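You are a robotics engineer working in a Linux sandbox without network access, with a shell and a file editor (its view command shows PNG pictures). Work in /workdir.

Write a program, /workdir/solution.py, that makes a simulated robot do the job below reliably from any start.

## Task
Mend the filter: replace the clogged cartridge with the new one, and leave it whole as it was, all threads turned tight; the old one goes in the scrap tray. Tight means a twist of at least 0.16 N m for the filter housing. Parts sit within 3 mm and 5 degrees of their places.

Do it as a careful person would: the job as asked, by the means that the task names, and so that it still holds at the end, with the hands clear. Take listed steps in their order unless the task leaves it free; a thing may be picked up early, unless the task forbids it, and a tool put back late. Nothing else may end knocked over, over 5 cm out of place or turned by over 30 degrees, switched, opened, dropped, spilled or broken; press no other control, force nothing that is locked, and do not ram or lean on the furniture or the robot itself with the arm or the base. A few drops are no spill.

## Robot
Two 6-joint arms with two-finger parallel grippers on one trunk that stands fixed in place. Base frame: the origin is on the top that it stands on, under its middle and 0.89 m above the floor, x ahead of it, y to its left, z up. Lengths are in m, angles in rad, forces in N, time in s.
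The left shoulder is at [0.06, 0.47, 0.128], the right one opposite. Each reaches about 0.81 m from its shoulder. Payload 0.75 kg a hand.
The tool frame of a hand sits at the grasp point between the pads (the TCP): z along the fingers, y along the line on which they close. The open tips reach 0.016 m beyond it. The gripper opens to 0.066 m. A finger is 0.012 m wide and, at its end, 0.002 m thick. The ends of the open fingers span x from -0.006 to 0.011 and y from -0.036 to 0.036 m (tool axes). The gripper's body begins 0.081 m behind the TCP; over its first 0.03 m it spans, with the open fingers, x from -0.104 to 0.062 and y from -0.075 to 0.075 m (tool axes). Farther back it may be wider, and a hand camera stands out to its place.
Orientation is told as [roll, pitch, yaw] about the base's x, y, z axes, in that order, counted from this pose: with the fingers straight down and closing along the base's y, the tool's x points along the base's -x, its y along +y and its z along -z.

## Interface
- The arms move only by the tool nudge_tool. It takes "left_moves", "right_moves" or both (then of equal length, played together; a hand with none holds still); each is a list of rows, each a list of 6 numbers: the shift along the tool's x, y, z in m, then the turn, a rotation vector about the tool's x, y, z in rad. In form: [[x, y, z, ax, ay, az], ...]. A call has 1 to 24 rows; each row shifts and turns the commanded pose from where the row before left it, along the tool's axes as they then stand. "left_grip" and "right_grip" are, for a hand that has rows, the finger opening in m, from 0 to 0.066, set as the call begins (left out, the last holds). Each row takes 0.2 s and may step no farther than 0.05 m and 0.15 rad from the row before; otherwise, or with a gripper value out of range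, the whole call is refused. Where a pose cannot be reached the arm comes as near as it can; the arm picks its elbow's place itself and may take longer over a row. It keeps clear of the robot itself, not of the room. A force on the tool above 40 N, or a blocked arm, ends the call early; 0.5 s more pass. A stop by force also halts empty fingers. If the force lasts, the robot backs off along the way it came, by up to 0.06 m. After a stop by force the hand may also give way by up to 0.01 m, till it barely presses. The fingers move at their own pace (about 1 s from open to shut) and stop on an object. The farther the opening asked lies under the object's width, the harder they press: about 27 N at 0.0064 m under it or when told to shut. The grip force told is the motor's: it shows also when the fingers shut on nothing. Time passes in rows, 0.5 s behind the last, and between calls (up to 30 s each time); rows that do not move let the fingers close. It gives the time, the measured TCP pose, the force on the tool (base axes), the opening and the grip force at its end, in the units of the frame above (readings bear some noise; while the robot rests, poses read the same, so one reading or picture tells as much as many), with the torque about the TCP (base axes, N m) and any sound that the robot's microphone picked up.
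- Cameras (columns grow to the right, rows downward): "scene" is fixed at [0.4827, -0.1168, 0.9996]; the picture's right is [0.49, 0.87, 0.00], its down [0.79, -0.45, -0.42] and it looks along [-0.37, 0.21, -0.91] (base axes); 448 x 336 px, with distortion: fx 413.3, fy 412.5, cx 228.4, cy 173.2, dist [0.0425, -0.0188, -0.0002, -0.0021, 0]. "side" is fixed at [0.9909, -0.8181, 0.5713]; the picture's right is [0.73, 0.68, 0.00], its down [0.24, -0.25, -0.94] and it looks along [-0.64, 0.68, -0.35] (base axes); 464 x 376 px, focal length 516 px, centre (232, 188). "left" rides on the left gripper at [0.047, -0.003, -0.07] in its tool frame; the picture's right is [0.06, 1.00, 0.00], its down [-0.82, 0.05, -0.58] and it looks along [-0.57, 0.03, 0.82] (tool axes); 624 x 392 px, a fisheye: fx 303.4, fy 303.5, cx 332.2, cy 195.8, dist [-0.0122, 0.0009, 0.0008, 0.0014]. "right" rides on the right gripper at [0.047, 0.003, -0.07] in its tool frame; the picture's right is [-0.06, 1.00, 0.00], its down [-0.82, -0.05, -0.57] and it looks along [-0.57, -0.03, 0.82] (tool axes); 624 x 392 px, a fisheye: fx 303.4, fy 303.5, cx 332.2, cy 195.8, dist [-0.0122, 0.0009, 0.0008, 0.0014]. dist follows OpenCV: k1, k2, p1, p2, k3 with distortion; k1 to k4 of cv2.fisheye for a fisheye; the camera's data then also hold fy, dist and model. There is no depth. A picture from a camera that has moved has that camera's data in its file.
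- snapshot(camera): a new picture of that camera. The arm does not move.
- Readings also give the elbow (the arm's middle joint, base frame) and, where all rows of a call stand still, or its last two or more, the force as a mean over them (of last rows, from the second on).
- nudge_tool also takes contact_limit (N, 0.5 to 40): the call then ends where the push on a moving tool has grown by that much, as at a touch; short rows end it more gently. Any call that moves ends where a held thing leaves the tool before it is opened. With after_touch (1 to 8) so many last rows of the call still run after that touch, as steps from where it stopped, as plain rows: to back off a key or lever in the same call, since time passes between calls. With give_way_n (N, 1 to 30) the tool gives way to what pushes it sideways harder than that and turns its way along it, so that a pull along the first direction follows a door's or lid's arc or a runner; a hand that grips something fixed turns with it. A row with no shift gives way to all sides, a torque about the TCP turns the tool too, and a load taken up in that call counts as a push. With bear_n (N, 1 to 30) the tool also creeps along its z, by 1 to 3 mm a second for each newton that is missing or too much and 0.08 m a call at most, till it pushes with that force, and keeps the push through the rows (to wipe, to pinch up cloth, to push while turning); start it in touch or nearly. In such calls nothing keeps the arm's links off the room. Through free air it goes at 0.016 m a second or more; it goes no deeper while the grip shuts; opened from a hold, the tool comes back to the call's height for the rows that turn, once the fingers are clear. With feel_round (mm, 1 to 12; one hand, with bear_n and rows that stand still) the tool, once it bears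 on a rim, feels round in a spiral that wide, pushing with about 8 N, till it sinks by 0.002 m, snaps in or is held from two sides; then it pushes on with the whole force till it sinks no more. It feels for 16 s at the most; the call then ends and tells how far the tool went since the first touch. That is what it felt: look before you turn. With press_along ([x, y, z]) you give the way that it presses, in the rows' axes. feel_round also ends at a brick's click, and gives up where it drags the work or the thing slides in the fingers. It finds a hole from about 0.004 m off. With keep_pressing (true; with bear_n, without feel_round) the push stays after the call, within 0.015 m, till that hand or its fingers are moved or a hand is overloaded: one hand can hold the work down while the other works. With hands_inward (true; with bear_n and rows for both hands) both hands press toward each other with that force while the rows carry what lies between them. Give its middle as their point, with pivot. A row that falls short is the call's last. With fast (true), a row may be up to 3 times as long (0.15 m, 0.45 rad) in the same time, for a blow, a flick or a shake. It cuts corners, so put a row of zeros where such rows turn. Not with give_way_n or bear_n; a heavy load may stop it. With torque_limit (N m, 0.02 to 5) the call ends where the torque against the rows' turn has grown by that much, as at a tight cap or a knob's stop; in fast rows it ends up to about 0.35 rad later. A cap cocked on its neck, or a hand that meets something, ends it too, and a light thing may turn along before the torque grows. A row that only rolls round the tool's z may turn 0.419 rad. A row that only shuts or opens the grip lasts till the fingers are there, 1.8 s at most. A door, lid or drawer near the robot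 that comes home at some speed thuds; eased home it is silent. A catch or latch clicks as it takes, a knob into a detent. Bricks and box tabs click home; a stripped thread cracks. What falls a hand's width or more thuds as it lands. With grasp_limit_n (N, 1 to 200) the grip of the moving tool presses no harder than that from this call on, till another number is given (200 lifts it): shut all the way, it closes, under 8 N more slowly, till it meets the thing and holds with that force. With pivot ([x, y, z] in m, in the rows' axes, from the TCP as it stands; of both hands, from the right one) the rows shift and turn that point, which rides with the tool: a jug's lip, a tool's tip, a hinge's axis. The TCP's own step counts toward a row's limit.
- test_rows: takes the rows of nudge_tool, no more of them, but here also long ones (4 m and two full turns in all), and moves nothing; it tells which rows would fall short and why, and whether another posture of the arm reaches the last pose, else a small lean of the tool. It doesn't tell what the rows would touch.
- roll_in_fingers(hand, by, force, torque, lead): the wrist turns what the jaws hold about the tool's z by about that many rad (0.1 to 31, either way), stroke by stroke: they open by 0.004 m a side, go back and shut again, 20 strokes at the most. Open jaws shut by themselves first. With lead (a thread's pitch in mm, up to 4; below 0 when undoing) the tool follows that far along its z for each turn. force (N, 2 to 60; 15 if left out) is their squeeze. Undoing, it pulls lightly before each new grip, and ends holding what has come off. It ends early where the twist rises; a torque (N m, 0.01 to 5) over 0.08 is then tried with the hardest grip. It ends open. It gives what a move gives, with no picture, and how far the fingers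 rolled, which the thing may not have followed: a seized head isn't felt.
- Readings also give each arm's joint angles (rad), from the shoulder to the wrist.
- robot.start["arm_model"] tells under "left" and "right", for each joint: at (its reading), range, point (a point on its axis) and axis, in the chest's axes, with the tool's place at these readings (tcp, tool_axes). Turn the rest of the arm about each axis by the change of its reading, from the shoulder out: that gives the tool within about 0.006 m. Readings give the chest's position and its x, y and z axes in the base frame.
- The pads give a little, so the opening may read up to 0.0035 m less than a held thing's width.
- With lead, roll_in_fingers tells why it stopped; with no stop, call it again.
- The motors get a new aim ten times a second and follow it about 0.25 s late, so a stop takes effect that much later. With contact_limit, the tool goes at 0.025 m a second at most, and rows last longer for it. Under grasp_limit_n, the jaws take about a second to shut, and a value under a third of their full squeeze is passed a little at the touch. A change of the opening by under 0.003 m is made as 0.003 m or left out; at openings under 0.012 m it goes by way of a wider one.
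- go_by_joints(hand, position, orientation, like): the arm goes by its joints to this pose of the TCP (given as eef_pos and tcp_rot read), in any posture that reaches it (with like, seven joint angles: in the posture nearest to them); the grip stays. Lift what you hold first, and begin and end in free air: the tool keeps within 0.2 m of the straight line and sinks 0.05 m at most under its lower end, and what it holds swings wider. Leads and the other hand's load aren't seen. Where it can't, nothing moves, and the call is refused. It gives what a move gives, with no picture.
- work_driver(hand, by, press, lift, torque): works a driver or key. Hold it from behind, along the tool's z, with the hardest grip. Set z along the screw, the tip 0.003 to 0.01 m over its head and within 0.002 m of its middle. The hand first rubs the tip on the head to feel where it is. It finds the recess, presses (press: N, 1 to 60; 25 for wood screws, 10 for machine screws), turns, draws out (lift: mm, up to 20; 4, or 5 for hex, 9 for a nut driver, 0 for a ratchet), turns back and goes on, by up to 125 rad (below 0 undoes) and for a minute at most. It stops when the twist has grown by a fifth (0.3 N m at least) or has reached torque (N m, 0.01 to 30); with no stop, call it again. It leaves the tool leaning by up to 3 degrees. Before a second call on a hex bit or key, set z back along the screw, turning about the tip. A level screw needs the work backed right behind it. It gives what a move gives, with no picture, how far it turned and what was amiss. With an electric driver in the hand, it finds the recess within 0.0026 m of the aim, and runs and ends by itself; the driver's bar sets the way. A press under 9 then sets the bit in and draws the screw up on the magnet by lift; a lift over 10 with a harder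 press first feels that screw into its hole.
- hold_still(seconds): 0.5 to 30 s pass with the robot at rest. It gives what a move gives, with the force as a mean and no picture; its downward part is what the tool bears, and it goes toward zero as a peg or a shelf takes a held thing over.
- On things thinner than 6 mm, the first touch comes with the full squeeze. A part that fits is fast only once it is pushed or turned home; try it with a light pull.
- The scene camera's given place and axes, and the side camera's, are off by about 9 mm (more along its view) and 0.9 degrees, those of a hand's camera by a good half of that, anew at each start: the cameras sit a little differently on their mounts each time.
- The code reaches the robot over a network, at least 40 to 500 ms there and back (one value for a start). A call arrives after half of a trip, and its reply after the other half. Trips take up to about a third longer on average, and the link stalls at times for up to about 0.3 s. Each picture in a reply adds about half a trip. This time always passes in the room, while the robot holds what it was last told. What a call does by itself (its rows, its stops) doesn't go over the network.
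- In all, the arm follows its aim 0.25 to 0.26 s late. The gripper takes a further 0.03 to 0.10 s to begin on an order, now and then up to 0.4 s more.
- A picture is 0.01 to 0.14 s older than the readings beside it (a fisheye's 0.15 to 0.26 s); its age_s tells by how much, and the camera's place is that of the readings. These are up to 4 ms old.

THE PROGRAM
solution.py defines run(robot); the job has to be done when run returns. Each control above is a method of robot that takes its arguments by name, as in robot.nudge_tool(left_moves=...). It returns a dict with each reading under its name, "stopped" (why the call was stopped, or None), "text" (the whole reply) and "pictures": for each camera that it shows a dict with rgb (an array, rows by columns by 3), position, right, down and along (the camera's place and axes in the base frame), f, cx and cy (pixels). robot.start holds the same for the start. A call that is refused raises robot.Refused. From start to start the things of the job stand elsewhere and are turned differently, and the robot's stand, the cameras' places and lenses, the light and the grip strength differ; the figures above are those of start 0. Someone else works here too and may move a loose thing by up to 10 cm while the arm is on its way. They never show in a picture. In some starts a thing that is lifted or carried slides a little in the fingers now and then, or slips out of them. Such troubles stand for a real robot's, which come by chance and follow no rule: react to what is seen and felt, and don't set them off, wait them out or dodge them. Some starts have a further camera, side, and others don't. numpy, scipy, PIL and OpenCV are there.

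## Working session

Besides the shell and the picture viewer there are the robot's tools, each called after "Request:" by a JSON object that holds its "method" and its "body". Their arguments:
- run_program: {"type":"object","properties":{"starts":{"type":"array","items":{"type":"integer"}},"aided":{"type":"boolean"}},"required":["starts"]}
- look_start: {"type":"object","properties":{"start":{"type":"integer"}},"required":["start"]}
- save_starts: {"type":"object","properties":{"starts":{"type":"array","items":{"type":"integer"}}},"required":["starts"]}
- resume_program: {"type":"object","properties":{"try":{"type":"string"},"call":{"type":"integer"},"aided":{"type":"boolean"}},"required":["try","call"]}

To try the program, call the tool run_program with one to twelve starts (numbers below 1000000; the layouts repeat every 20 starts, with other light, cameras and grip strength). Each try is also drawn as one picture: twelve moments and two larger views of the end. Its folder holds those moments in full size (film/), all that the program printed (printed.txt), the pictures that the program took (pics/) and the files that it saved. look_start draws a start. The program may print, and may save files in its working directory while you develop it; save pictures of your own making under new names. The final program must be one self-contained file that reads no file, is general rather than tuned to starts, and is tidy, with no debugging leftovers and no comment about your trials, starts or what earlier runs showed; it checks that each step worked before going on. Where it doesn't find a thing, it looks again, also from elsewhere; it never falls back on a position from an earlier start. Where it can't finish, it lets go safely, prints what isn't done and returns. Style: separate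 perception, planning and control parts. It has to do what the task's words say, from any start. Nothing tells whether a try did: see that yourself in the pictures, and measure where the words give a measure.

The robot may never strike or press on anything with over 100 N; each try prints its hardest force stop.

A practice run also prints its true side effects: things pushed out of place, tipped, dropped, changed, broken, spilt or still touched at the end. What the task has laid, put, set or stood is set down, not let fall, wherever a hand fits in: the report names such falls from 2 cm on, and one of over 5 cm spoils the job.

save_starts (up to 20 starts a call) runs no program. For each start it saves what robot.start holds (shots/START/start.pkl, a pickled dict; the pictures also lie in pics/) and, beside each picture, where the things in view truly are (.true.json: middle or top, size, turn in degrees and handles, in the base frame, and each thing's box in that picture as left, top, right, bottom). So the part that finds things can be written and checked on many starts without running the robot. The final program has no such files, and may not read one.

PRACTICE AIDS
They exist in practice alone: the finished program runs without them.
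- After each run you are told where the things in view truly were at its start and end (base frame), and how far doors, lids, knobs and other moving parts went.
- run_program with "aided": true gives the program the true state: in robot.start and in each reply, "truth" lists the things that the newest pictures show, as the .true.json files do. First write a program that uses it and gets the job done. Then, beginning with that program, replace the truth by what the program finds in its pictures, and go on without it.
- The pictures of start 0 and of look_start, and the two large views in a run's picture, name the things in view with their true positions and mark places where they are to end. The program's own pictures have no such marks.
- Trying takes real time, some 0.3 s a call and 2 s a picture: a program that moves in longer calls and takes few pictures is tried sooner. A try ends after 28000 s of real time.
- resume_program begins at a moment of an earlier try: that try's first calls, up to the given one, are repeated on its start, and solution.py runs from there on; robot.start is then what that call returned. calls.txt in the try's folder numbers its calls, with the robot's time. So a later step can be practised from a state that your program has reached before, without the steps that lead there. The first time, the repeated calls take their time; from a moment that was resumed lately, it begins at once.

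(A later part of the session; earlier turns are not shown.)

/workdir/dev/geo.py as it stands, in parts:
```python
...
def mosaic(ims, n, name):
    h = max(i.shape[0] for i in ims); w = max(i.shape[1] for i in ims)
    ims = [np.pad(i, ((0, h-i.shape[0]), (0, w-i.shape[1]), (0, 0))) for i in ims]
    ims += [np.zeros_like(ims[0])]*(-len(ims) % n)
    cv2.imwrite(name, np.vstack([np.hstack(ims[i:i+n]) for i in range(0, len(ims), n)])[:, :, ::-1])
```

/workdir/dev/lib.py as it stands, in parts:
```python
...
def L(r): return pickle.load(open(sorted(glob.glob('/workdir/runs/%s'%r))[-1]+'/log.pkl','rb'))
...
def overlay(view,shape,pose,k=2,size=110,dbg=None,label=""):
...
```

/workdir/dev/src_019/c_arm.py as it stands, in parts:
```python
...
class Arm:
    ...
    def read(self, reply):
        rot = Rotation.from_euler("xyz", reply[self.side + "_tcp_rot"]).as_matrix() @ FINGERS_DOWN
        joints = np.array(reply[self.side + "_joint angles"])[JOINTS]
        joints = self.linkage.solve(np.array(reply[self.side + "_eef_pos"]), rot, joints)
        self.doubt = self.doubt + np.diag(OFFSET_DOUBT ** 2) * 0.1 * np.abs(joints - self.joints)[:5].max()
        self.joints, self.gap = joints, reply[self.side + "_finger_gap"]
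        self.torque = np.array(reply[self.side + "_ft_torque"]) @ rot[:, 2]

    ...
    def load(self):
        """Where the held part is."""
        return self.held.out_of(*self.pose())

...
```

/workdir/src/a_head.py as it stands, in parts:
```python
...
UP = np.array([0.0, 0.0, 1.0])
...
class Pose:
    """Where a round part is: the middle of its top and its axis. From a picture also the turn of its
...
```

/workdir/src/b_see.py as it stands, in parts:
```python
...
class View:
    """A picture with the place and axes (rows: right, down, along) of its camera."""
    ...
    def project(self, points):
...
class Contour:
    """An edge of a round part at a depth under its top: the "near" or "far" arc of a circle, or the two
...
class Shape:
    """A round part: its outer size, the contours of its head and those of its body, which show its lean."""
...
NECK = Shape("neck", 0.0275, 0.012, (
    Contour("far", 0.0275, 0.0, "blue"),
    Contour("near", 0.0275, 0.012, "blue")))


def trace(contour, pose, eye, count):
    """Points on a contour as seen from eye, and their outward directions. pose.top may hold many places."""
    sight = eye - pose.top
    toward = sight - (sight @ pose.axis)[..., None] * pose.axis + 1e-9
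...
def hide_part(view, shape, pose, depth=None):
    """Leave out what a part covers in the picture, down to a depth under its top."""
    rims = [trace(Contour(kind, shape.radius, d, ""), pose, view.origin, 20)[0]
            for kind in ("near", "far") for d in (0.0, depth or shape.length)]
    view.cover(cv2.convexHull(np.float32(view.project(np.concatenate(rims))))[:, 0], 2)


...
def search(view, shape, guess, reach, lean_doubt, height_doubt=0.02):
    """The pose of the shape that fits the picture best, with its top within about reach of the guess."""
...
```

```bash
cd /workdir; cat src/e_job.py; cat dev/tail.py; cat dev/fits.py
```

```text
# ========================================= planning: the steps of the job

THREAD_RISE = 0.009
STROKE = 2.1
SNUG, FIRM = 0.1, 0.22  # twists on the housing, in N m
OVER_CARTRIDGE = PLATE_HEIGHT + NEW.length + 0.02
ATTEMPTS = 6


class Job:
    """The main arm, on the scrap tray's side, does all but fit the new cartridge; that is the helper's."""

    def __init__(self, robot):
        self.robot = robot
        self.arms = [Arm(robot, side) for side in ("left", "right")]
        self.parts, self.tight = {}, None

    def attempt(self, step):
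        """Do a step, afresh after each trouble; return the last trouble, or None once it has worked."""
        for _ in range(ATTEMPTS):
            try:
                return step()
            except (Trouble, self.robot.Refused) as trouble:
                last = trouble
                self.free_hands()
        return last

    def free_hands(self):
        for arm in self.arms:
            try:
                if arm.held:
                    let_go(arm, self.parts[arm.shape])
                arm.grip(OPEN)
                pos, rot = arm.pose()
                arm.go(at_height(pos, max(pos[2], TRAVEL_HEIGHT)), rot)
            except (Trouble, self.robot.Refused):
                arm.grip(OPEN)

    # ---- finding the things

    def overview(self, camera="scene"):
        return View(self.robot.snapshot(camera=camera)["pictures"][camera])

    def overviews(self):
        """Pictures of the counter, from ever more places."""
        for camera in ("scene", "side"):
            if camera in self.robot.start["pictures"]:
                yield self.overview(camera)
        for arm in self.arms:
            travel(arm, np.array([0.24, -0.26 * arm.inward, 0.33]), tool_axes(2.4 * arm.inward))
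            view = arm.look()
            rest(arm)
            yield view

    def survey(self):
        for arm in self.arms:
            rest(arm)
        self.views = []
        for view in self.overviews():
            self.views.append(view)
            self.scrap_tray, spares = (find_tray(self.views, *tray) for tray in (SCRAP_TRAY, SPARES_TRAY))
            if self.scrap_tray is not None and spares is not None:
                self.main, self.helper = self.arms if self.scrap_tray[1] > spares[1] else self.arms[::-1]
                self.parts[NEW] = Part(NEW, at_height(spares, TRAY_FLOOR + NEW.length))
                return self.find_housing()
        raise Trouble("the trays can't be found")

    def find_housing(self):
        """Try the places before the trunk that look most like the knob, with the hand's camera."""
        arm, middle = self.main, np.array([0.25, 0.0, PLATE_HEIGHT + HOUSING.length])
        for top in likely_tops(self.views[0], HOUSING, Pose(middle, UP), 0.15, 3):
            housing = self.parts[HOUSING] = Part(HOUSING, top)
            show_fingertips(arm, top)
            with suppress(Trouble):
                spot(arm, housing, arm.linkage.bearing(top))
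                return
        raise Trouble("the housing can't be found")

    def parking_place(self):
        """Bare counter for the housing, near the filter and in easy reach."""
        away = level_distance(COUNTER, self.neck.top)
        span = level_distance(COUNTER, self.main.linkage.shoulder)
        usable = ((away > 0.125) & (level_distance(COUNTER, np.zeros(3)) > 0.15) & (span > 0.17) & (span < 0.48)
                  & (COUNTER[..., 0] > 0.05) & (COUNTER[..., 0] < 0.34))
        score = np.where(usable, np.minimum(room_on_counter(self.views), 0.07) - 0.03 * away, -1)
        if score.max() < 0.03:
            raise Trouble("there is no room to stand the housing")
        return COUNTER.reshape(-1, 3)[np.argmax(score)]

    # ---- working the thread

    def stroke_yaw(self, direction):
        """The yaw at which a stroke begins that tightens (direction 1) or undoes (-1)."""
        return (self.main.inward + direction) * STROKE / 2

    def stroke(self, direction, work):
        """Grip the knob, work it, go back with open fingers and look."""
        arm, housing = self.main, self.parts[HOUSING]
        centre(arm, housing, tool_axes(self.stroke_yaw(direction)))
        take(arm, housing)
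        before = arm.pose()[1]
        work()
        arm.grip(0.06)
        arm.roll(-turn_vector(before.T @ arm.pose()[1])[2], 0.4)
        housing.move_to(housing.top, sure=False)
        if not observe(arm, housing, 0.015):
            release(arm)
            reach_for(arm, housing, yaw=self.stroke_yaw(direction))

    def rise(self):
        """How far the housing's top lies over where it was when tight."""
        return self.parts[HOUSING].top[2] - self.main.place(self.tight).top[2]

    def unscrew(self):
        """Undo the housing till it rises no more."""
        arm, housing = self.main, self.parts[HOUSING]
        reach_for(arm, housing, yaw=self.stroke_yaw(-1))
        self.tight, rises = self.tight or housing.sightings[arm.side], [-np.inf] * 2
        for _ in range(16):
            self.stroke(-1, lambda: arm.roll(-STROKE))
            rises.append(self.rise())
            if rises[-1] > THREAD_RISE - 0.0025 and rises[-1] - rises[-3] < 0.0012:
                self.neck = Part(NECK, at_height(housing.top, RIM_HEIGHT))
                self.parts[OLD] = Part(OLD, at_height(housing.top, PLATE_HEIGHT + OLD.length))
                housing.move_to(at_height(housing.top, PLATE_HEIGHT + HOUSING.length + THREAD_RISE))
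                return release(arm)
        raise Trouble("the housing doesn't come loose")

    def screw_on(self):
        """Do the housing up, in short turns once it resists, till it twice takes a firm twist."""
        arm, housing, twists = self.main, self.parts[HOUSING], [0.0]

        def wind():
            left = STROKE
            while left > 0 and min(twists[-2:]) < FIRM:
                step = 0.07 if max(twists[-3:]) > SNUG else 0.3
                arm.roll(step, 0.16)
                twists.append(arm.twist())
                left -= step
        reach_for(arm, housing, yaw=self.stroke_yaw(1))
        for _ in range(14):
            self.stroke(1, wind)
            if min(twists[-2:]) >= FIRM and self.rise() < 0.003:
                release(arm)
                return rest(arm)
        raise Trouble("the housing doesn't come tight")

    # ---- moving the parts

    def take_housing(self):
        arm, housing = self.main, self.parts[HOUSING]
        reach_for(arm, housing, max(0.2, needed_lean(arm, self.neck.top + (NEW.length + HOUSING.length + 0.01) * UP)))
        take(arm, housing)

    def lift_housing(self):
        for height in (0.07, 0.11, OVER_CARTRIDGE):
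            carry(self.main, at_height(self.parts[HOUSING].top, height), pace=0.02)

    def park_housing(self):
        place = self.parking_place()
        self.take_housing()
        if not comes_free(self.main):
            self.free_hands()
            self.unscrew()
            raise Trouble("the thread still holds the housing")
        self.lift_housing()
        set_down(self.main, self.parts[HOUSING], place)

    def scrap_old(self):
        arm, old = self.main, self.parts[OLD]
        reach_for(arm, old, max(0.1, needed_lean(arm, old.top + 0.04 * UP)))
        if old.sure:
            self.neck.move_to(at_height(old.top, RIM_HEIGHT))
        take(arm, old)
        carry(arm, at_height(old.top, RIM_HEIGHT + 0.02), pace=0.01)
        carry(arm, at_height(old.top, HOUSING.length + 0.02))
        self.hover_over_scrap_tray()
        set_down(arm, old, at_height(self.scrap_tray, TRAY_FLOOR))
        rest(arm)
        tray = find_tray([self.overview()], *SCRAP_TRAY)
        if tray is not None and level_distance(tray, old.top) > 0.07:
            self.scrap_tray, old.sure = tray, False
            raise Trouble("the clogged cartridge isn't in the scrap tray")

    def hover_over_scrap_tray(self):
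        """Carry the load over the scrap tray, as it stands now."""
        arm, level = self.main, self.main.foot()[2]
        for aside in (0.0, 0.0, 0.1, 0.0, 0.16, 0.0):
            carry(arm, at_height(self.scrap_tray + [aside, 0, 0], level))
            tray = find_tray([check_load(arm), self.overview()], *SCRAP_TRAY)
            if tray is not None:
                self.scrap_tray = tray
                if level_distance(tray, arm.foot()) < 0.04:
                    return
        raise Trouble("the scrap tray can't be found")

    def fit_new(self):
        arm, new, neck = self.helper, self.parts[NEW], self.neck
        show_fingertips(arm, new.top)
        reach_for(arm, new, max(0.1, needed_lean(arm, neck.top + (NEW.length + 0.02) * UP)),
                  0.0 if level_distance(new.top, arm.linkage.shoulder) < 0.35 else None)
        take(arm, new)
        arm.go(arm.pose()[0] + (SPOUT_HEIGHT + 0.025 - arm.foot()[2]) * UP, arm.pose()[1])
        spot(arm, neck, arm.linkage.bearing(neck.top))
        carry(arm, at_height(neck.top, SPOUT_HEIGHT + 0.025))
        carry(arm, neck.top + 0.07 * UP)
        observe(arm, neck, 0.02, check_load(arm))
        if not any(self.enter_neck() for _ in range(4)):
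            carry(arm, at_height(neck.top, SPOUT_HEIGHT + 0.025))
            set_down(arm, new, new.top - NEW.length * UP)
            raise Trouble("the new cartridge doesn't go into the neck")
        new.move_to(at_height(neck.top, PLATE_HEIGHT + NEW.length), sure=False)
        release(arm)
        if not observe(arm, new, 0.02):
            spot(arm, new, arm.linkage.bearing(new.top))
        if new.top[2] > PLATE_HEIGHT + NEW.length + 0.006 or level_distance(new.top, neck.top) > 0.01:
            raise Trouble("the new cartridge doesn't sit in the neck")
        new.move_to(at_height(new.top, PLATE_HEIGHT + NEW.length))
        rest(arm)

    def enter_neck(self):
        """Aim the held cartridge at the neck by sight and lower it; tell whether it went in."""
        arm, neck = self.helper, self.neck

        def landing():
            return arm.landing(arm.foot(), RIM_HEIGHT - 0.002)
        carry(arm, neck.top + 0.012 * UP, 0.004, 0.02)
        for _ in range(3):
            observe(arm, neck, 0.015, check_load(arm))
            if level_distance(landing(), neck.top) < 0.0006:
                break
            arm.trim(landing, neck.top, 0.0004)
        arm.dip(arm.foot(), RIM_HEIGHT - 0.008)
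        return lower(arm, at_height(neck.top, PLATE_HEIGHT - 0.006), 0.004) < RIM_HEIGHT - PLATE_HEIGHT

    def refit_housing(self):
        arm, housing, new, neck = self.main, self.parts[HOUSING], self.parts[NEW], self.neck
        self.take_housing()
        self.lift_housing()
        view = spot(arm, new, arm.linkage.bearing(new.top))
        neck.move_to(at_height(new.top, RIM_HEIGHT))
        hide_part(view, NEW, Pose(new.top, UP), NEW.length - 0.012)
        observe(arm, neck, 0.004, view)
        for height in (OVER_CARTRIDGE, OVER_CARTRIDGE - 0.012):
            carry(arm, at_height(neck.top, height), 0.004, 0.02)
            arm.trim(arm.foot, neck.top, 0.0015)
        if lower(arm, at_height(neck.top, new.top[2] - 0.015)) > 0.009:
            carry(arm, at_height(neck.top, OVER_CARTRIDGE))
            set_down(arm, housing, self.parking_place())
            raise Trouble("the housing doesn't go over the cartridge")
        for height in (0.075, RIM_HEIGHT + 0.012):
            carry(arm, at_height(neck.top, height), 0.004, 0.02)
            arm.trim(arm.foot, neck.top, 0.002)
        check_load(arm)
        arm.trim(lambda: arm.landing(arm.foot(), RIM_HEIGHT), neck.top, 0.0005)
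        arm.dip(arm.foot(), RIM_HEIGHT - 0.01)
        housing.move_to(at_height(neck.top, arm.load().top[2]), sure=False)
        release(arm)
        reach_for(arm, housing, yaw=self.stroke_yaw(1))
        if self.rise() > THREAD_RISE + 0.0025 or level_distance(housing.top, neck.top) > 0.03:
            raise Trouble("the housing doesn't seat on the neck")


def run(robot):
    job = Job(robot)
    steps = [(job.survey, "find the filter and the trays"),
             (job.unscrew, "unscrew the housing"),
             (job.park_housing, "take the housing off"),
             (job.scrap_old, "put the clogged cartridge in the scrap tray"),
             (job.fit_new, "fit the new cartridge"),
             (job.refit_housing, "put the housing back"),
             (job.screw_on, "turn the housing tight")]
    for done, (step, _) in enumerate(steps):
        trouble = job.attempt(step)
        if trouble:
            print(f"Stopped: {trouble}. Not done: {'; '.join(name for _, name in steps[done:])}.")
            return
    print("The filter has its new cartridge and is tight; the old one is in the scrap tray.")


# ---------------------------------------------------------------- development recorder (not in the final file)
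import pickle, sys, traceback
np.set_printoptions(precision=4, suppress=True, linewidth=250)
_LOG, _PICS, _STATE = [], [], dict(truth={}, calls=0, t=0, pic=-1)
_MOVES = []
_NAMES = {"housing": "filter housing", "new cartridge": "new cartridge", "clogged cartridge": "clogged cartridge"}
def note(*a): _LOG.append(" ".join(str(x) for x in a))
def _mm(v): return np.round(np.asarray(v) * 1000, 1).tolist()
class _Robot:
    def __init__(s, r): s.r, s.start, s.Refused = r, r.start, r.Refused
    def __getattr__(s, name):
        def call(**kw):
            rep = getattr(s.r, name)(**kw); _STATE["calls"] += 1; _STATE["t"] = rep.get("t", _STATE["t"])
            if name == "snapshot":
                _STATE["pic"] += 1
                _STATE["truth"] = {t["name"]: t for t in rep.get("truth") or []}
                _PICS.append(dict(cam=kw["camera"], pic={k: v for k, v in rep["pictures"][kw["camera"]].items() if k != "rgb"},
                                  png=cv2.imencode(".jpg", rep["pictures"][kw["camera"]]["rgb"], [1, 97])[1], truth=_STATE["truth"], fits=[], call=_STATE["calls"]))
            return rep
        return call
_send0 = Arm.send
def _send(s, rows, grip=None, **o):
    q0, a1 = s.joints, s.aim
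    try: r = _send0(s, rows, grip, **o)
    except Slipped as e: note(f"#{_STATE['calls']} t{_STATE['t']} SLIP", e, _mm(s.pose()[0]), s.reply["text"].replace("\n", " | ")[:0], s.reply["stopped"], [l for l in s.reply["text"].split("\n") if "sound" in l]); raise
    _MOVES.append(dict(side=s.side, q0=q0, aim=a1, q1=s.joints, n=len(rows), o=o, grip=grip, stop=r, held=s.held is not None, lags=s.lags.copy(), ft=np.r_[s.reply[s.side + "_ft_force"], s.reply[s.side + "_ft_torque"]], J=s.linkage.chain(s.joints)[2], call=_STATE["calls"]))
    p, R = s.pose(); rep = s.reply
    extra = [l for l in rep["text"].split("\n") if l and not l.startswith(("left_", "right_", "chest", "t:", "truth"))]
    who = [f.name for f in traceback.extract_stack()[:-1] if not f.name.startswith(("_", "<", "run", "main", "follow", "swing", "settle"))][-3:]
    note(f"#{_STATE['calls']} t{rep['t']:.0f} {s.side[0]} {'/'.join(who)} n{len(rows)}", grip if grip is not None else "", {k: v for k, v in o.items() if k != 'press_along'} or "", "p", _mm(p), *(("foot", _mm(s.foot())) if s.held else ("gap", _mm(s.gap))), "Fz", rep[s.side + "_ft_force"][2], "Tz %.2f" % s.torque, ("STOP " + r[:110]) if r else "", [l[:150] for l in extra if l != r and not l.startswith("stopped")][1:] or "")
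    return r
Arm.send = _send
_search0 = search
def search(view, shape, guess, reach, *a):
    f = _search0(view, shape, guess, reach, *a)
    t = _STATE["truth"].get(_NAMES.get(shape.name)); s = ""
    if t: s = "T %s tilt %s yaw %s err %s" % (t["centre"], t["tilt"], t["yaw"], _mm(f.below(shape.length / 2) - t["centre"] if shape.body and shape is not HOUSING else f.top - shape.length / 2 * UP - t["centre"]))
    note(f"   pic{_STATE['pic']} fit {shape.name} r{reach} sup {f.support:.2f} top", _mm(f.top), "d", _mm(f.top - guess.top), "ax", np.round(np.degrees(f.axis[:2]), 1), s)
    _PICS[-1]["fits"].append(dict(shape=shape.name, pose=(f.top, f.axis, f.spin, f.support), guess=(guess.top, guess.axis), reach=reach, args=a, origin=view.origin, axes=view.axes, clear=np.packbits(view.clear > 0)))
    return f
_look0 = Arm.look
def _look(s):
    old = s.seating; v = _look0(s)
    if s.seating != old: note("   seat", s.side, "%.2f" % s.seating, _mm(s.mount[0] - s.given_mount[0]))
    _PICS[-1].update(tool=s.pose(), gap=s.gap, joints=s.joints, offsets=s.offsets, mount=s.mount, held=s.held and (s.held.top, s.held.axis))
    return v
Arm.look = _look
_learn0 = Arm.learn_from
def _learn(s, *a, **k):
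    _learn0(s, *a, **k); note("      offs", np.round(s.offsets * 1000).astype(int).tolist(), "doubt", np.round(np.degrees(s.doubts()[0]), 1), _mm(s.doubts()[1]))
Arm.learn_from = _learn
def _step(name):
    f = getattr(Job, name)
    def _g(s, *a, **k):
        note("=====", name, "call", _STATE["calls"]); return f(s, *a, **k)
    setattr(Job, name, _g)
for _n in ("survey", "unscrew", "park_housing", "scrap_old", "fit_new", "refit_housing", "screw_on"): _step(_n)
_free0 = Job.free_hands
def _free(s):
    note("!!!!! TROUBLE", sys.exc_info()[1]); print("trouble at call", _STATE["calls"], sys.exc_info()[1]); return _free0(s)
Job.free_hands = _free
_tray0 = find_tray
def find_tray(views, colour, *a):
    t = _tray0(views, colour, *a); T = _STATE["truth"].get("scrap tray" if colour == "red" else "blue saucer tray")
    note("   tray", colour, len(views), None if t is None else _mm(t), T and T["centre"]); return t
_sif0 = search_in_fingers
def search_in_fingers(view, shape, pos, rot):
    f = _sif0(view, shape, pos, rot); note(f"   in fingers sup {f.support:.2f} top", _mm(f.top), "ax", np.round(np.degrees(f.axis[:2]), 1)); return f
_run0 = run
def run(robot):
    try: _run0(_Robot(robot))
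    except Exception: traceback.print_exc(limit=-3, file=sys.stdout)
    print("calls", _STATE["calls"], "pics", len(_PICS), "t", _STATE["t"])
    open("trace.txt", "w").write("\n".join(_LOG) + "\n"); pickle.dump(_PICS, open("pics.pkl", "wb")); pickle.dump(_MOVES, open("moves.pkl", "wb"))
"""fits.py RUN i j k ... : draw the fits made in these pictures (negative from the end); -z crops round the fit"""
import sys; sys.path.insert(0,'/workdir/dev')
from lib import *
SH={s.name:s for s in (HOUSING,NEW,OLD,NECK)}
def P(r): return pickle.load(open(sorted(glob.glob('/workdir/runs/%s'%r))[-1]+'/pics.pkl','rb'))
def pic(e): return dict(e['pic'],rgb=cv2.imdecode(e['png'],1))
def fview(e,f):
    v=View(pic(e),f['origin'],f['axes']); v.clear=np.unpackbits(f['clear'])[:v.clear.size].reshape(v.clear.shape).astype(np.float32); return v
def render(e,label,zoom=0,mask=True):
    k=zoom or 1; im=big(pic(e),k); c=None
    for f in e['fits']:
        v=fview(e,f); sh=SH[f['shape']]; pose=Pose(*f['pose'])
        if mask:
            cs,_=cv2.findContours(np.uint8(cv2.resize(v.clear,None,fx=k,fy=k)>.5),cv2.RETR_LIST,cv2.CHAIN_APPROX_SIMPLE); cv2.drawContours(im,cs,-1,(120,0,120),1)
        for ct in sh.contours:
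            p=v.project(trace(ct,pose,v.origin,48)[0]); dots(im,p[::2 if zoom else 3],k,(0,255,0) if pose.support>.5 else (255,0,0),1)
        c=v.project(pose.top); label+=' %s %.2f'%(sh.name[:4],pose.support)
    if zoom and c is not None:
        h=int(400/zoom/2); x=int(np.clip(c[0]-h,0,624-2*h)*k); y=int(np.clip(c[1]-h,0,392-2*h)*k); im=im[y:y+int(2*h*k),x:x+int(2*h*k)].copy()
    cv2.putText(im,label,(3,14),0,.5,(255,255,0),1); return im
if __name__=='__main__':
    ims=[]; zoom=0
    for a in sys.argv[1:]:
        if a.startswith('z'): zoom=float(a[1:])
        elif 'start' in a: run=a; ps=P(a)
        else: ims.append(render(ps[int(a)],'%s #%d'%(run.replace('_start','/'),int(a)%len(ps)),zoom))
    mosaic(ims,4 if zoom else 3,'/workdir/v/m.png')
```

```bash
cd /workdir; cat > dev/land.py <<'E'
"""land.py GLOB : where the housing was aimed, against the truth, and what the dip did"""
import sys,re,glob,numpy as np
V=r'\[([-\d., ]+)\]'
def vec(s): return np.array([float(x) for x in s.split(',')])
for d in sorted(glob.glob('/workdir/runs/'+sys.argv[1])):
    try: L=open(d+'/trace.txt').read().split('\n')
    except FileNotFoundError: continue
    cart=None; inre=False; H=None; prev=None; neck=None; capt=None
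    for i,l in enumerate(L):
        if '===== refit' in l: inre=True
        if '===== screw' in l: inre=False
        m=re.search(r'fit new cartridge .* top '+V+' d .* ax \[(.*?)\] T '+V+' tilt (\d+)',l)
        if m: cart=vec(m[3])*1000; capt=vec(m[1]); cax=np.array([float(x) for x in m[2].split()])
        m=re.search(r'fit neck .* sup ([\d.]+) top '+V,l)
        if m and inre: neck=vec(m[2]); nsup=m[1]
        m=re.search(r'fit housing .* T '+V+' tilt (\d+).* err '+V,l)
        if m: H=vec(m[1])*1000; tilt=m[2]; herr=vec(m[3]); footat=prev[1] if prev else None
        m=re.search(r'^#\d+ t\d+ (\w) (\S+) .* p '+V+' foot '+V+' Fz (\S+)',l)
        if m:
            cur=(vec(m[3]),vec(m[4]))
            if inre and m[2].endswith('dip'):
                sh=np.array([60,470 if m[1]=='l' else -470]); u=cart[:2]-sh; u/=np.linalg.norm(u); B=np.array([u,[-u[1],u[0]]])
                off=B@(H[:2]+(prev[1]-footat)[:2]-cart[:2])
                nxt=next((x for x in L[i:] if 'fit housing' in x),'')
                mm=re.search(r'T '+V+' tilt (\d+)',nxt)
                print(d.split('/')[-1].ljust(12),m[1],'off(out,side)',np.round(off,1),'tilt',tilt,'| tcp drift',np.round(B@(cur[0]-prev[0])[:2],1),'foot drift',np.round(B@(cur[1]-prev[1])[:2],1),'z %.1f->%.1f'%(prev[1][2],cur[1][2]),'Fz',m[5],'| after z',mm and vec(mm[1])[2],'tilt',mm and mm[2],'| neck-cart',None if neck is None else np.round(B@(neck-capt)[:2],1),'nz',None if neck is None else neck[2],'cax',np.round(B@cax,1))
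            prev=cur
E
python3 dev/land.py '01[89]_*'; python3 dev/land.py '020_*'; python3 dev/fits.py z3 020_start11 47 020_start21 45 020_start15 43 020_start13 44
```

```text
019_start1   l off(out,side) [ 0.7 -0.9] tilt 0 | tcp drift [ 1.  -0.9] foot drift [-3.4 -0.4] z 47.1->33.0 Fz 8.4 | after z 0.102 tilt 0 | neck-cart [0.6 0.1] nz 33.5 cax [-0.3 -0. ]
019_start10  r off(out,side) [0.8 1.4] tilt 0 | tcp drift [ 0.5 -1. ] foot drift [-2.9 -1.2] z 45.3->35.0 Fz 11.4 | after z 0.102 tilt 0 | neck-cart [-1.3  0.2] nz 36.0 cax [-0.4  0.1]
019_start12  l off(out,side) [5.3 0.2] tilt 0 | tcp drift [4.1 0.3] foot drift [1.7 0.6] z 49.7->38.2 Fz 8.5 | after z 0.102 tilt 0 | neck-cart [-0.5  0.2] nz 35.6 cax [-0.4 -0.1]
019_start2   l off(out,side) [ 7.5 -2.3] tilt 1 | tcp drift [2.4 0. ] foot drift [ 0.9 -0. ] z 45.4->38.4 Fz 7.5 | after z 0.102 tilt 0 | neck-cart [-0.6 -1.4] nz 36.3 cax [-0.4  0.1]
019_start3   l off(out,side) [ 3.1 -1. ] tilt 0 | tcp drift [-1.5  0.3] foot drift [-5.5  0.4] z 45.5->35.3 Fz 2.7 | after z 0.102 tilt 0 | neck-cart [-0.6 -0.9] nz 34.1 cax [-0.3  0. ]
019_start4   l off(out,side) [ 3.8 -1.6] tilt 0 | tcp drift [-2.   1.1] foot drift [-7.1  1.2] z 44.9->34.5 Fz 8.4 | after z 0.102 tilt 0 | neck-cart [-1.3 -0.2] nz 35.2 cax [-0.2 -0.3]
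019_start5   l off(out,side) [4.4 0.4] tilt 0 | tcp drift [ 1. -0.] foot drift [-1.9  0.4] z 45.8->36.1 Fz 7.6 | after z 0.102 tilt 0 | neck-cart [-0.8 -0.7] nz 35.2 cax [-0.3 -0. ]
019_start6   l off(out,side) [ 2.2 -1.7] tilt 0 | tcp drift [0.4 1.6] foot drift [-4.9  2.3] z 48.4->33.0 Fz 3.8 | after z 0.102 tilt 0 | neck-cart [-0.8 -0.1] nz 35.4 cax [-0.4 -0.2]
019_start7   r off(out,side) [1.8 3.4] tilt 0 | tcp drift [-0.1 -2.1] foot drift [-4.3 -2.7] z 48.1->34.9 Fz 7.2 | after z 0.102 tilt 0 | neck-cart [-1.3  1.2] nz 36.7 cax [-0.4 -0. ]
019_start8   l off(out,side) [ 4.5 -2.5] tilt 0 | tcp drift [ 5.4 -0.1] foot drift [ 4.1 -0.1] z 46.0->37.6 Fz 6.8 | after z 0.102 tilt 0 | neck-cart [ 0.4 -0.4] nz 35.9 cax [-0.7  0.1]
019_start9   r off(out,side) [ 4.4 -1.3] tilt 1 | tcp drift [ 0.8 -0.4] foot drift [-1.8 -0.4] z 44.2->35.6 Fz 5.1 | after z 0.102 tilt 0 | neck-cart [-1.5 -0.5] nz 37.4 cax [-0.5  0.3]
020_start11  r off(out,side) [8.6 0.4] tilt 1 | tcp drift [4.2 0.9] foot drift [3.3 1.8] z 47.2->37.7 Fz 6.2 | after z 0.099 tilt 19 | neck-cart [2.1 0.4] nz 42.5 cax [-1.9 -0.6]
020_start13  l off(out,side) [ 2.8 -2.1] tilt 0 | tcp drift [0.4 0.9] foot drift [-4.2  1.2] z 48.2->34.0 Fz 4.8 | after z 0.102 tilt 0 | neck-cart [ 2.1 -2. ] nz 36.5 cax [-1.4  1.1]
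020_start14  l off(out,side) [ 6.7 -0.8] tilt 0 | tcp drift [ 5.2 -1.7] foot drift [ 4.2 -1.9] z 46.6->38.7 Fz 7.5 | after z 0.102 tilt 0 | neck-cart [ 2.2 -0.8] nz 40.9 cax [-1.6  0.8]
020_start15  l off(out,side) [ 8.2 -0.7] tilt 0 | tcp drift [ 2.2 -0.7] foot drift [ 2.  -1.1] z 41.4->38.2 Fz 5.5 | after z 0.106 tilt 1 | neck-cart [ 3.5 -1.5] nz 40.3 cax [-1.8  0.4]
020_start15  l off(out,side) [5.  0.3] tilt 1 | tcp drift [ 3.7 -1.4] foot drift [ 2.4 -2.2] z 47.1->37.1 Fz 7.6 | after z 0.102 tilt 0 | neck-cart [ 1.1 -0.4] nz 38.6 cax [-0.9  0.2]
020_start16  r off(out,side) [ 4.1 -1.7] tilt 1 | tcp drift [-0.8  1.1] foot drift [-6.6  1.5] z 48.7->33.6 Fz 6.7 | after z 0.102 tilt 0 | neck-cart [-0.6  3.8] nz 40.6 cax [-1.9 -0.6]
020_start17  l off(out,side) [11.8  0.5] tilt 1 | tcp drift [2.1 0.9] foot drift [-0.5  1.7] z 45.6->34.4 Fz 3.7 | after z 0.102 tilt 0 | neck-cart [ 6.1 -1.7] nz 31.6 cax [-1.7 -0. ]
020_start18  l off(out,side) [3.2 1. ] tilt 1 | tcp drift [-1.5 -1.2] foot drift [-6.3 -1.5] z 46.0->33.4 Fz 8.0 | after z 0.102 tilt 0 | neck-cart [ 2.2 -0.8] nz 38.2 cax [-0.8  0.6]
020_start19  l off(out,side) [ 6.3 -0.1] tilt 0 | tcp drift [0.9 0.5] foot drift [-3.7  0.8] z 47.8->34.8 Fz 6.9 | after z 0.102 tilt 0 | neck-cart [ 2.6 -0.7] nz 37.8 cax [-1.7  0.6]
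020_start20  r off(out,side) [ 5.2 -2. ] tilt 1 | tcp drift [5.1 0.6] foot drift [3.1 1.6] z 46.6->36.4 Fz 7.3 | after z 0.102 tilt 0 | neck-cart [2.5 0.5] nz 38.2 cax [-1.4 -0.4]
020_start21  l off(out,side) [ 8.  -1.7] tilt 1 | tcp drift [ 3.8 -2.4] foot drift [ 1.8 -3.3] z 45.7->37.1 Fz 8.7 | after z 0.099 tilt 26 | neck-cart [ 3.6 -1.8] nz 38.4 cax [-1.2  0.5]
020_start22  l off(out,side) [10.4 -2.4] tilt 0 | tcp drift [ 2.5 -0.3] foot drift [-0.4  0. ] z 47.3->36.6 Fz 6.4 | after z 0.102 tilt 0 | neck-cart [ 2.5 -0.4] nz 41.8 cax [-1.5  0.5]
020_start23  l off(out,side) [ 7.3 -1.4] tilt 0 | tcp drift [2.3 0.6] foot drift [1.2 1. ] z 44.1->37.7 Fz 4.0 | after z 0.102 tilt 0 | neck-cart [ 3.1 -2.4] nz 40.9 cax [-1.6 -0.1]/workdir/dev/land.py:12: SyntaxWarning: invalid escape sequence '\['
  m=re.search(r'fit new cartridge .* top '+V+' d .* ax \[(.*?)\] T '+V+' tilt (\d+)',l)
/workdir/dev/land.py:12: SyntaxWarning: invalid escape sequence '\d'
  m=re.search(r'fit new cartridge .* top '+V+' d .* ax \[(.*?)\] T '+V+' tilt (\d+)',l)
/workdir/dev/land.py:16: SyntaxWarning: invalid escape sequence '\d'
  m=re.search(r'fit housing .* T '+V+' tilt (\d+).* err '+V,l)
/workdir/dev/land.py:18: SyntaxWarning: invalid escape sequence '\S'
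  m=re.search(r'^#\d+ t\d+ (\w) (\S+) .* p '+V+' foot '+V+' Fz (\S+)',l)
/workdir/dev/land.py:25: SyntaxWarning: invalid escape sequence '\d'
  mm=re.search(r'T '+V+' tilt (\d+)',nxt)
/workdir/dev/land.py:12: SyntaxWarning: invalid escape sequence '\['
  m=re.search(r'fit new cartridge .* top '+V+' d .* ax \[(.*?)\] T '+V+' tilt (\d+)',l)
/workdir/dev/land.py:12: SyntaxWarning: invalid escape sequence '\d'
  m=re.search(r'fit new cartridge .* top '+V+' d .* ax \[(.*?)\] T '+V+' tilt (\d+)',l)
/workdir/dev/land.py:16: SyntaxWarning: invalid escape sequence '\d'
  m=re.search(r'fit housing .* T '+V+' tilt (\d+).* err '+V,l)
/workdir/dev/land.py:18: SyntaxWarning: invalid escape sequence '\S'
  m=re.search(r'^#\d+ t\d+ (\w) (\S+) .* p '+V+' foot '+V+' Fz (\S+)',l)
/workdir/dev/land.py:25: SyntaxWarning: invalid escape sequence '\d'
  mm=re.search(r'T '+V+' tilt (\d+)',nxt)
```

View /workdir/v/m.png

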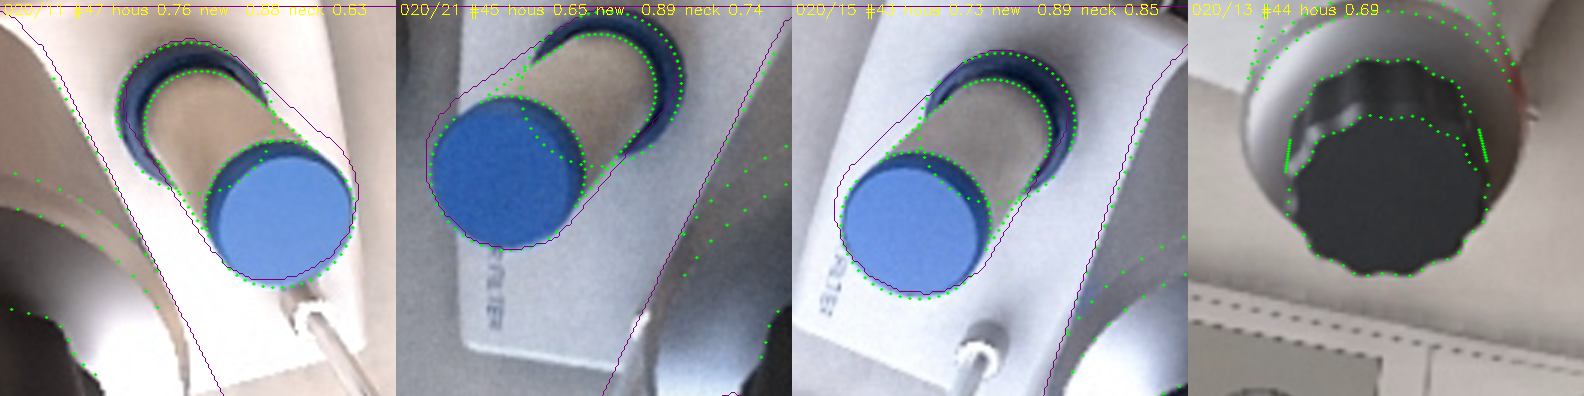

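```bash
cd /workdir; python3 dev/fits.py 020_start11 47 48 020_start21 45 46 020_start13 40 41; cp v/m.png v/m2.png; cat dev/lib.py
```

```text
import sys, glob, pickle, time; sys.path.insert(0,'/workdir/dev')
import numpy as np
np.set_printoptions(precision=4, suppress=True, linewidth=200)
for _f in sorted(glob.glob('/workdir/src/[a-z]_*.py')): exec(compile(open(_f).read(),_f,'exec'))
from geo import mosaic, dots, draw, big
def L(r): return pickle.load(open(sorted(glob.glob('/workdir/runs/%s'%r))[-1]+'/log.pkl','rb'))
def toolpose(e):
    s=e['cam']; return np.array(e['read'][s+'_eef_pos']), Rotation.from_euler('xyz',e['read'][s+'_tcp_rot']).as_matrix()@FINGERS_DOWN
def overlay(view,shape,pose,k=2,size=110,dbg=None,label=""):
    im=big(view.picture,k)
    for c in shape.contours:
        p=view.project(trace(c,pose,view.origin,48)[0])
        if c.kind=='sides': draw(im,p[:24],k,(0,255,0)); draw(im,p[24:],k,(0,255,0))
        else: draw(im,p,k,(0,255,0))
    if dbg is not None: dots(im,dbg[0][~dbg[1]&dbg[2]],k,(255,0,0),1)
    c=view.project(pose.below(min(shape.length,0.06)/2)); x=int(np.clip(c[0]-size,0,view.rgb.shape[1]-2*size)*k); y=int(np.clip(c[1]-size,0,view.rgb.shape[0]-2*size)*k)
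    im=im[y:y+int(2*size*k),x:x+int(2*size*k)].copy(); cv2.putText(im,'%s %.2f'%(label,pose.support),(3,14),0,.5,(255,255,0),1)
    return im
def rays(view,uv):
    p=view.picture; k=p['dist']; x=(uv[...,0]-p['cx'])/p['f']; y=(uv[...,1]-p['cy'])/p['fy']; td=np.hypot(x,y); t=td.copy()
    for _ in range(6): t=td/np.polyval([k[3],k[2],k[1],k[0],1],t*t)
    s=np.sin(t)/np.maximum(td,1e-9)
    return np.stack([x*s,y*s,np.cos(t)],-1)@view.axes
def toolview(pic,p,R):
    v=View(pic); return View(pic,R.T@(v.origin-p),v.axes@R)
```

View /workdir/v/m2.png

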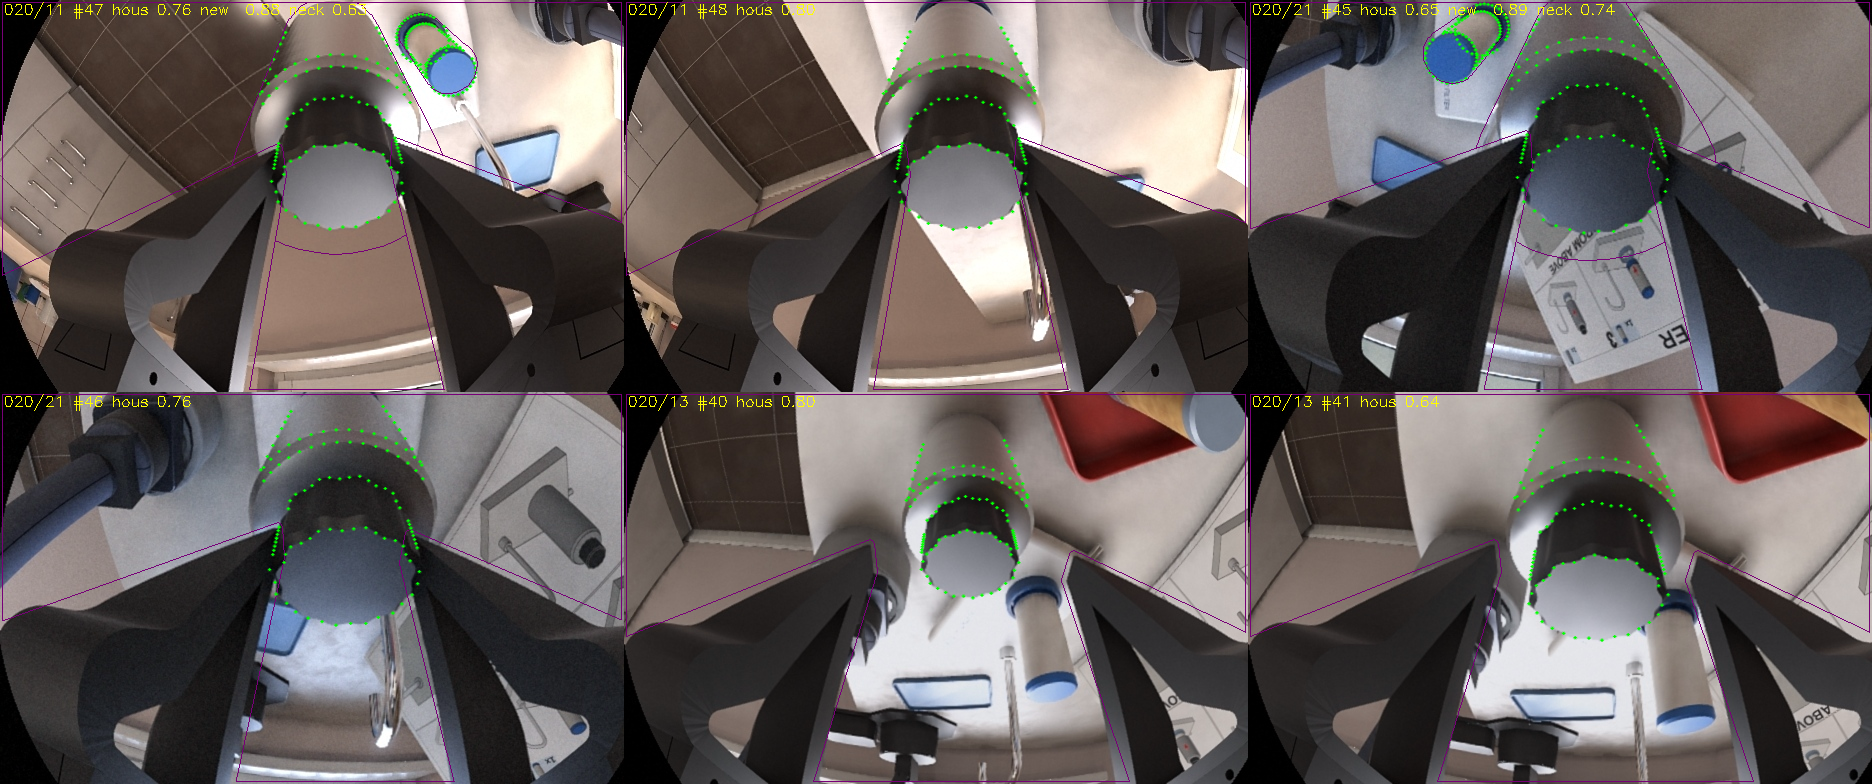

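```bash
cd /workdir; sed -i "s/m=re.search(r'fit new cartridge/m=re.search(r'fit new cartridge/; s/+' d \.\*/+r' d .*/; s/+' tilt (/+r' tilt (/g; s/+' Fz (/+r' Fz (/" dev/land.py; cp solution.py dev/solution_020_dev.py; cat > solution.py <<'E'
import numpy as np, pickle
def run(robot):
    out=[]
    neck=np.array([0.179,-0.013,0])
    for yaw,d,z in ((-2.4,0.22,0.25),(-2.0,0.22,0.25),(-2.4,0.2,0.18),(-2.7,0.2,0.25)):
        p=neck-d*np.array([np.cos(yaw),np.sin(yaw),0])+[0,0,z]
        try:
            r=robot.go_by_joints(hand="left",position=p.tolist(),orientation=[0,0,yaw])
        except robot.Refused as e:
            print("refused",e); continue
        print(r["stopped"],r["left_eef_pos"],r["left_tcp_rot"],r["left_joint angles"],r["right_eef_pos"])
        out.append(robot.snapshot(camera="left")["pictures"]["left"])
    robot.snapshot(camera="scene")
    pickle.dump(out,open("watch.pkl","wb"))
E
grep -n "^19[4-8]\b" runs/020_start11/calls.txt | cut -c1-200; python3 -c "
import pickle;s=pickle.load(open('shots/0/start.pkl','rb'));print(s['arm_model']['left']['range'])"
```

```text
194:194 407.1 s nudge_tool
195:195 408.8 s nudge_tool
196:196 410.4 s nudge_tool
197:197 412.8 s nudge_tool
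198:198 414.4 s nudge_tool
[[-3.05433, 3.05433], [-1.81514, 1.22173], [0.0, 0.0], [0.03491, 3.10669], [-3.05433, 3.05433], [-1.8326, 2.19911], [-3.05433, 3.05433]]
```

Request:
{"method": "resume_program", "body": {"try": "020_start11", "call": 196, "aided": true}}

```text
start 11: the program ran to its end; ended at 420 s after 9 calls; force stops 0; side effects: wf housing is still touched; picture: runs/021_start11/film.png
truly, at the start (base frame, m): water filter base middle [0.186, 0.033, 0.098], turned 81.0 degrees; new cartridge middle [0.125, 0.259, 0.057], turned 80.0 degrees; filter housing middle [0.179, -0.012, 0.093], turned 81.0 degrees; scrap top [0.097, -0.231, 0.004], turned 77.0 degrees; scrap tray middle [0.097, -0.231, 0.015], turned 77.0 degrees; blue saucer tray middle [0.088, 0.265, 0.006], turned 80.0 degrees
truly, at the end (base frame, m): water filter base middle [0.186, 0.033, 0.098], turned 81.0 degrees; new cartridge middle [0.179, -0.012, 0.078], turned 2.0 degrees; filter housing middle [0.181, -0.004, 0.115], turned -161.0 degrees; clogged cartridge middle [0.091, -0.237, 0.057], turned 91.0 degrees; scrap top [0.097, -0.231, 0.004], turned 77.0 degrees; scrap tray middle [0.097, -0.231, 0.015], turned 77.0 degrees; blue saucer tray middle [0.088, 0.265, 0.006], turned 80.0 degrees; water filter leaflet middle [-0.212, 0.027, 0.133], turned 95.0 degrees
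None [0.3406, 0.1388, 0.2418] [-0.028, 0.0, -2.388] [0.867, 0.29, 0.0, 1.138, 0.0, 1.742, -1.522] [0.1786, 0.0023, 0.1833]
None [0.274, 0.1865, 0.2418] [-0.019, 0.009, -1.998] [0.923, 0.002, 0.0, 1.524, 0.0, 1.639, -1.077] [0.1787, 0.0024, 0.1833]
None [0.3226, 0.1252, 0.1719] [-0.031, 0.005, -2.396] [0.922, 0.283, 0.0, 1.381, -0.003, 1.51, -1.475] [0.1788, 0.0025, 0.1832]
None [0.3618, 0.0745, 0.2408] [-0.021, -0.005, -2.689] [0.918, 0.6, 0.0, 0.635, 0.0, 1.927, -1.773] [0.1788, 0.0025, 0.1831]
```

```bash
cd /workdir; python3 - <<'E'
import sys; sys.path.insert(0,'dev')
from lib import *
P=pickle.load(open('runs/021_start11/watch.pkl','rb'))
ims=[np.array(p['rgb']) for p in P]
for p in P:
    c=View(p).project(np.array([0.179,-0.013,0.06])).astype(int); ims.append(cv2.resize(np.array(p['rgb'])[max(c[1]-65,0):c[1]+65,c[0]-104:c[0]+104],(624,392),interpolation=cv2.INTER_CUBIC))
mosaic([ims[i] for i in (0,1,2,4,5,6)],3,'v/m.png')
E
```

```text
(no output)
```

View /workdir/v/m.png

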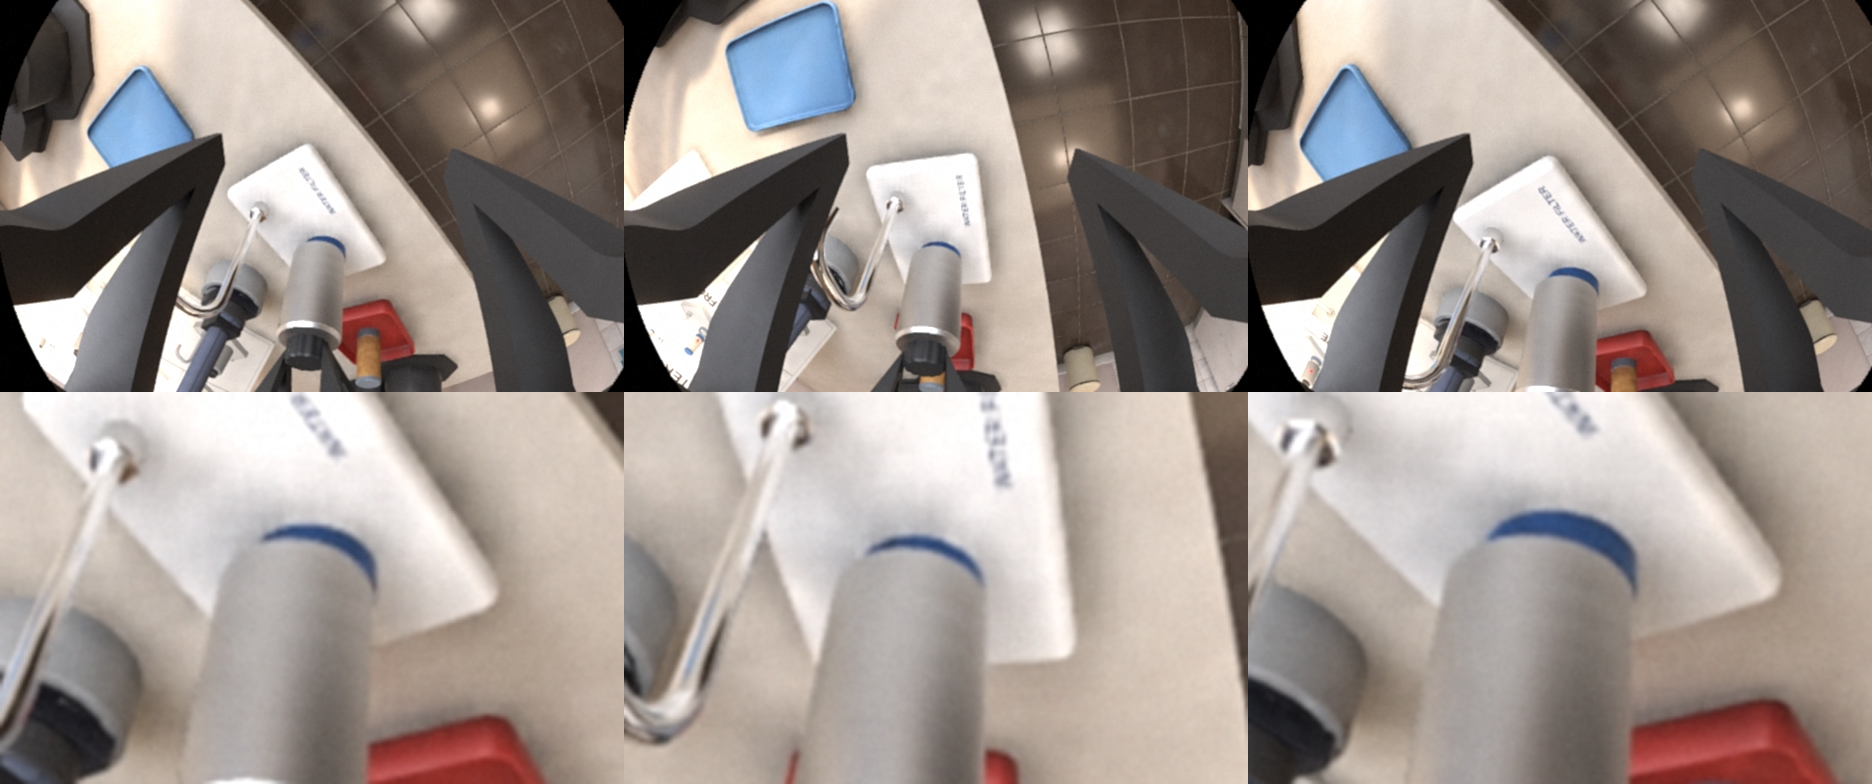

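```bash
cd /workdir; python3 - <<'E'
s=open('src/b_see.py').read()
s=s.replace('''    Contour("near", 0.0275, 0.012, "blue")))
''','''    Contour("near", 0.0275, 0.012, "blue")))
FOOT = Shape("housing's foot", 0.031, -0.107, (
    Contour("near", 0.031, 0.0, "blue", -1),), (
    Contour("near", 0.031, -0.107, "dark", 0),
    Contour("sides", 0.031, -0.003, "dark", 0, end=-0.1)))
''')
open('src/b_see.py','w').write(s)
E
python3 - <<'E'
import sys; sys.path.insert(0,'dev')
from lib import *
P=pickle.load(open('runs/021_start11/watch.pkl','rb'))
ims=[]
for p in P:
    v=View(p); t0=time.time()
    f=search(v,FOOT,Pose(np.array([0.181,-0.004,0.047]),UP),0.04,0.04,0.006)
    hide_part(v,FOOT,f)
    n=search(v,NECK,Pose(f.top-[0,0,0.01],UP),0.012,0.02,0.006)
    def at(q,h): return v.origin+(q-v.origin)*(h-v.origin[2])/(q[2]-v.origin[2])
    print(f.top,np.degrees(f.axis[:2]),f.support,n.top,n.support,(at(f.top,0.047)-at(n.top,0.037))*1000,time.time()-t0)
    ims+=[overlay(v,FOOT,f,3,65),overlay(v,NECK,n,3,65)]
mosaic(ims,4,'v/m.png')
E
```

```text
[ 0.1698 -0.0096  0.0574] [-1.8695  0.1941] 0.6309800757909172 [ 0.1712 -0.0165  0.0529] 0.6944115488183151 [ 2.7005 11.0599 10.    ] 0.5282762050628662
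[ 0.1659 -0.0131  0.0639] [-0.5633  0.4623] 0.7377968829652365 [ 0.1666 -0.0186  0.0585] 0.6918455803271893 [ 1.2934 10.0681 10.    ] 0.23412132263183594
[ 0.1726 -0.0066  0.0625] [-0.9149  0.6055] 0.6841024617325476 [ 0.1725 -0.0143  0.0558] 1.0 [ 2.7817 10.8675 10.    ] 0.5400838851928711
[ 0.1793 -0.0064  0.0635] [0.2741 2.6247] 0.7830035797979161 [ 0.1794 -0.0133  0.0568] 0.7816123087060378 [ 2.44    8.5574 10.    ] 0.23116374015808105
```

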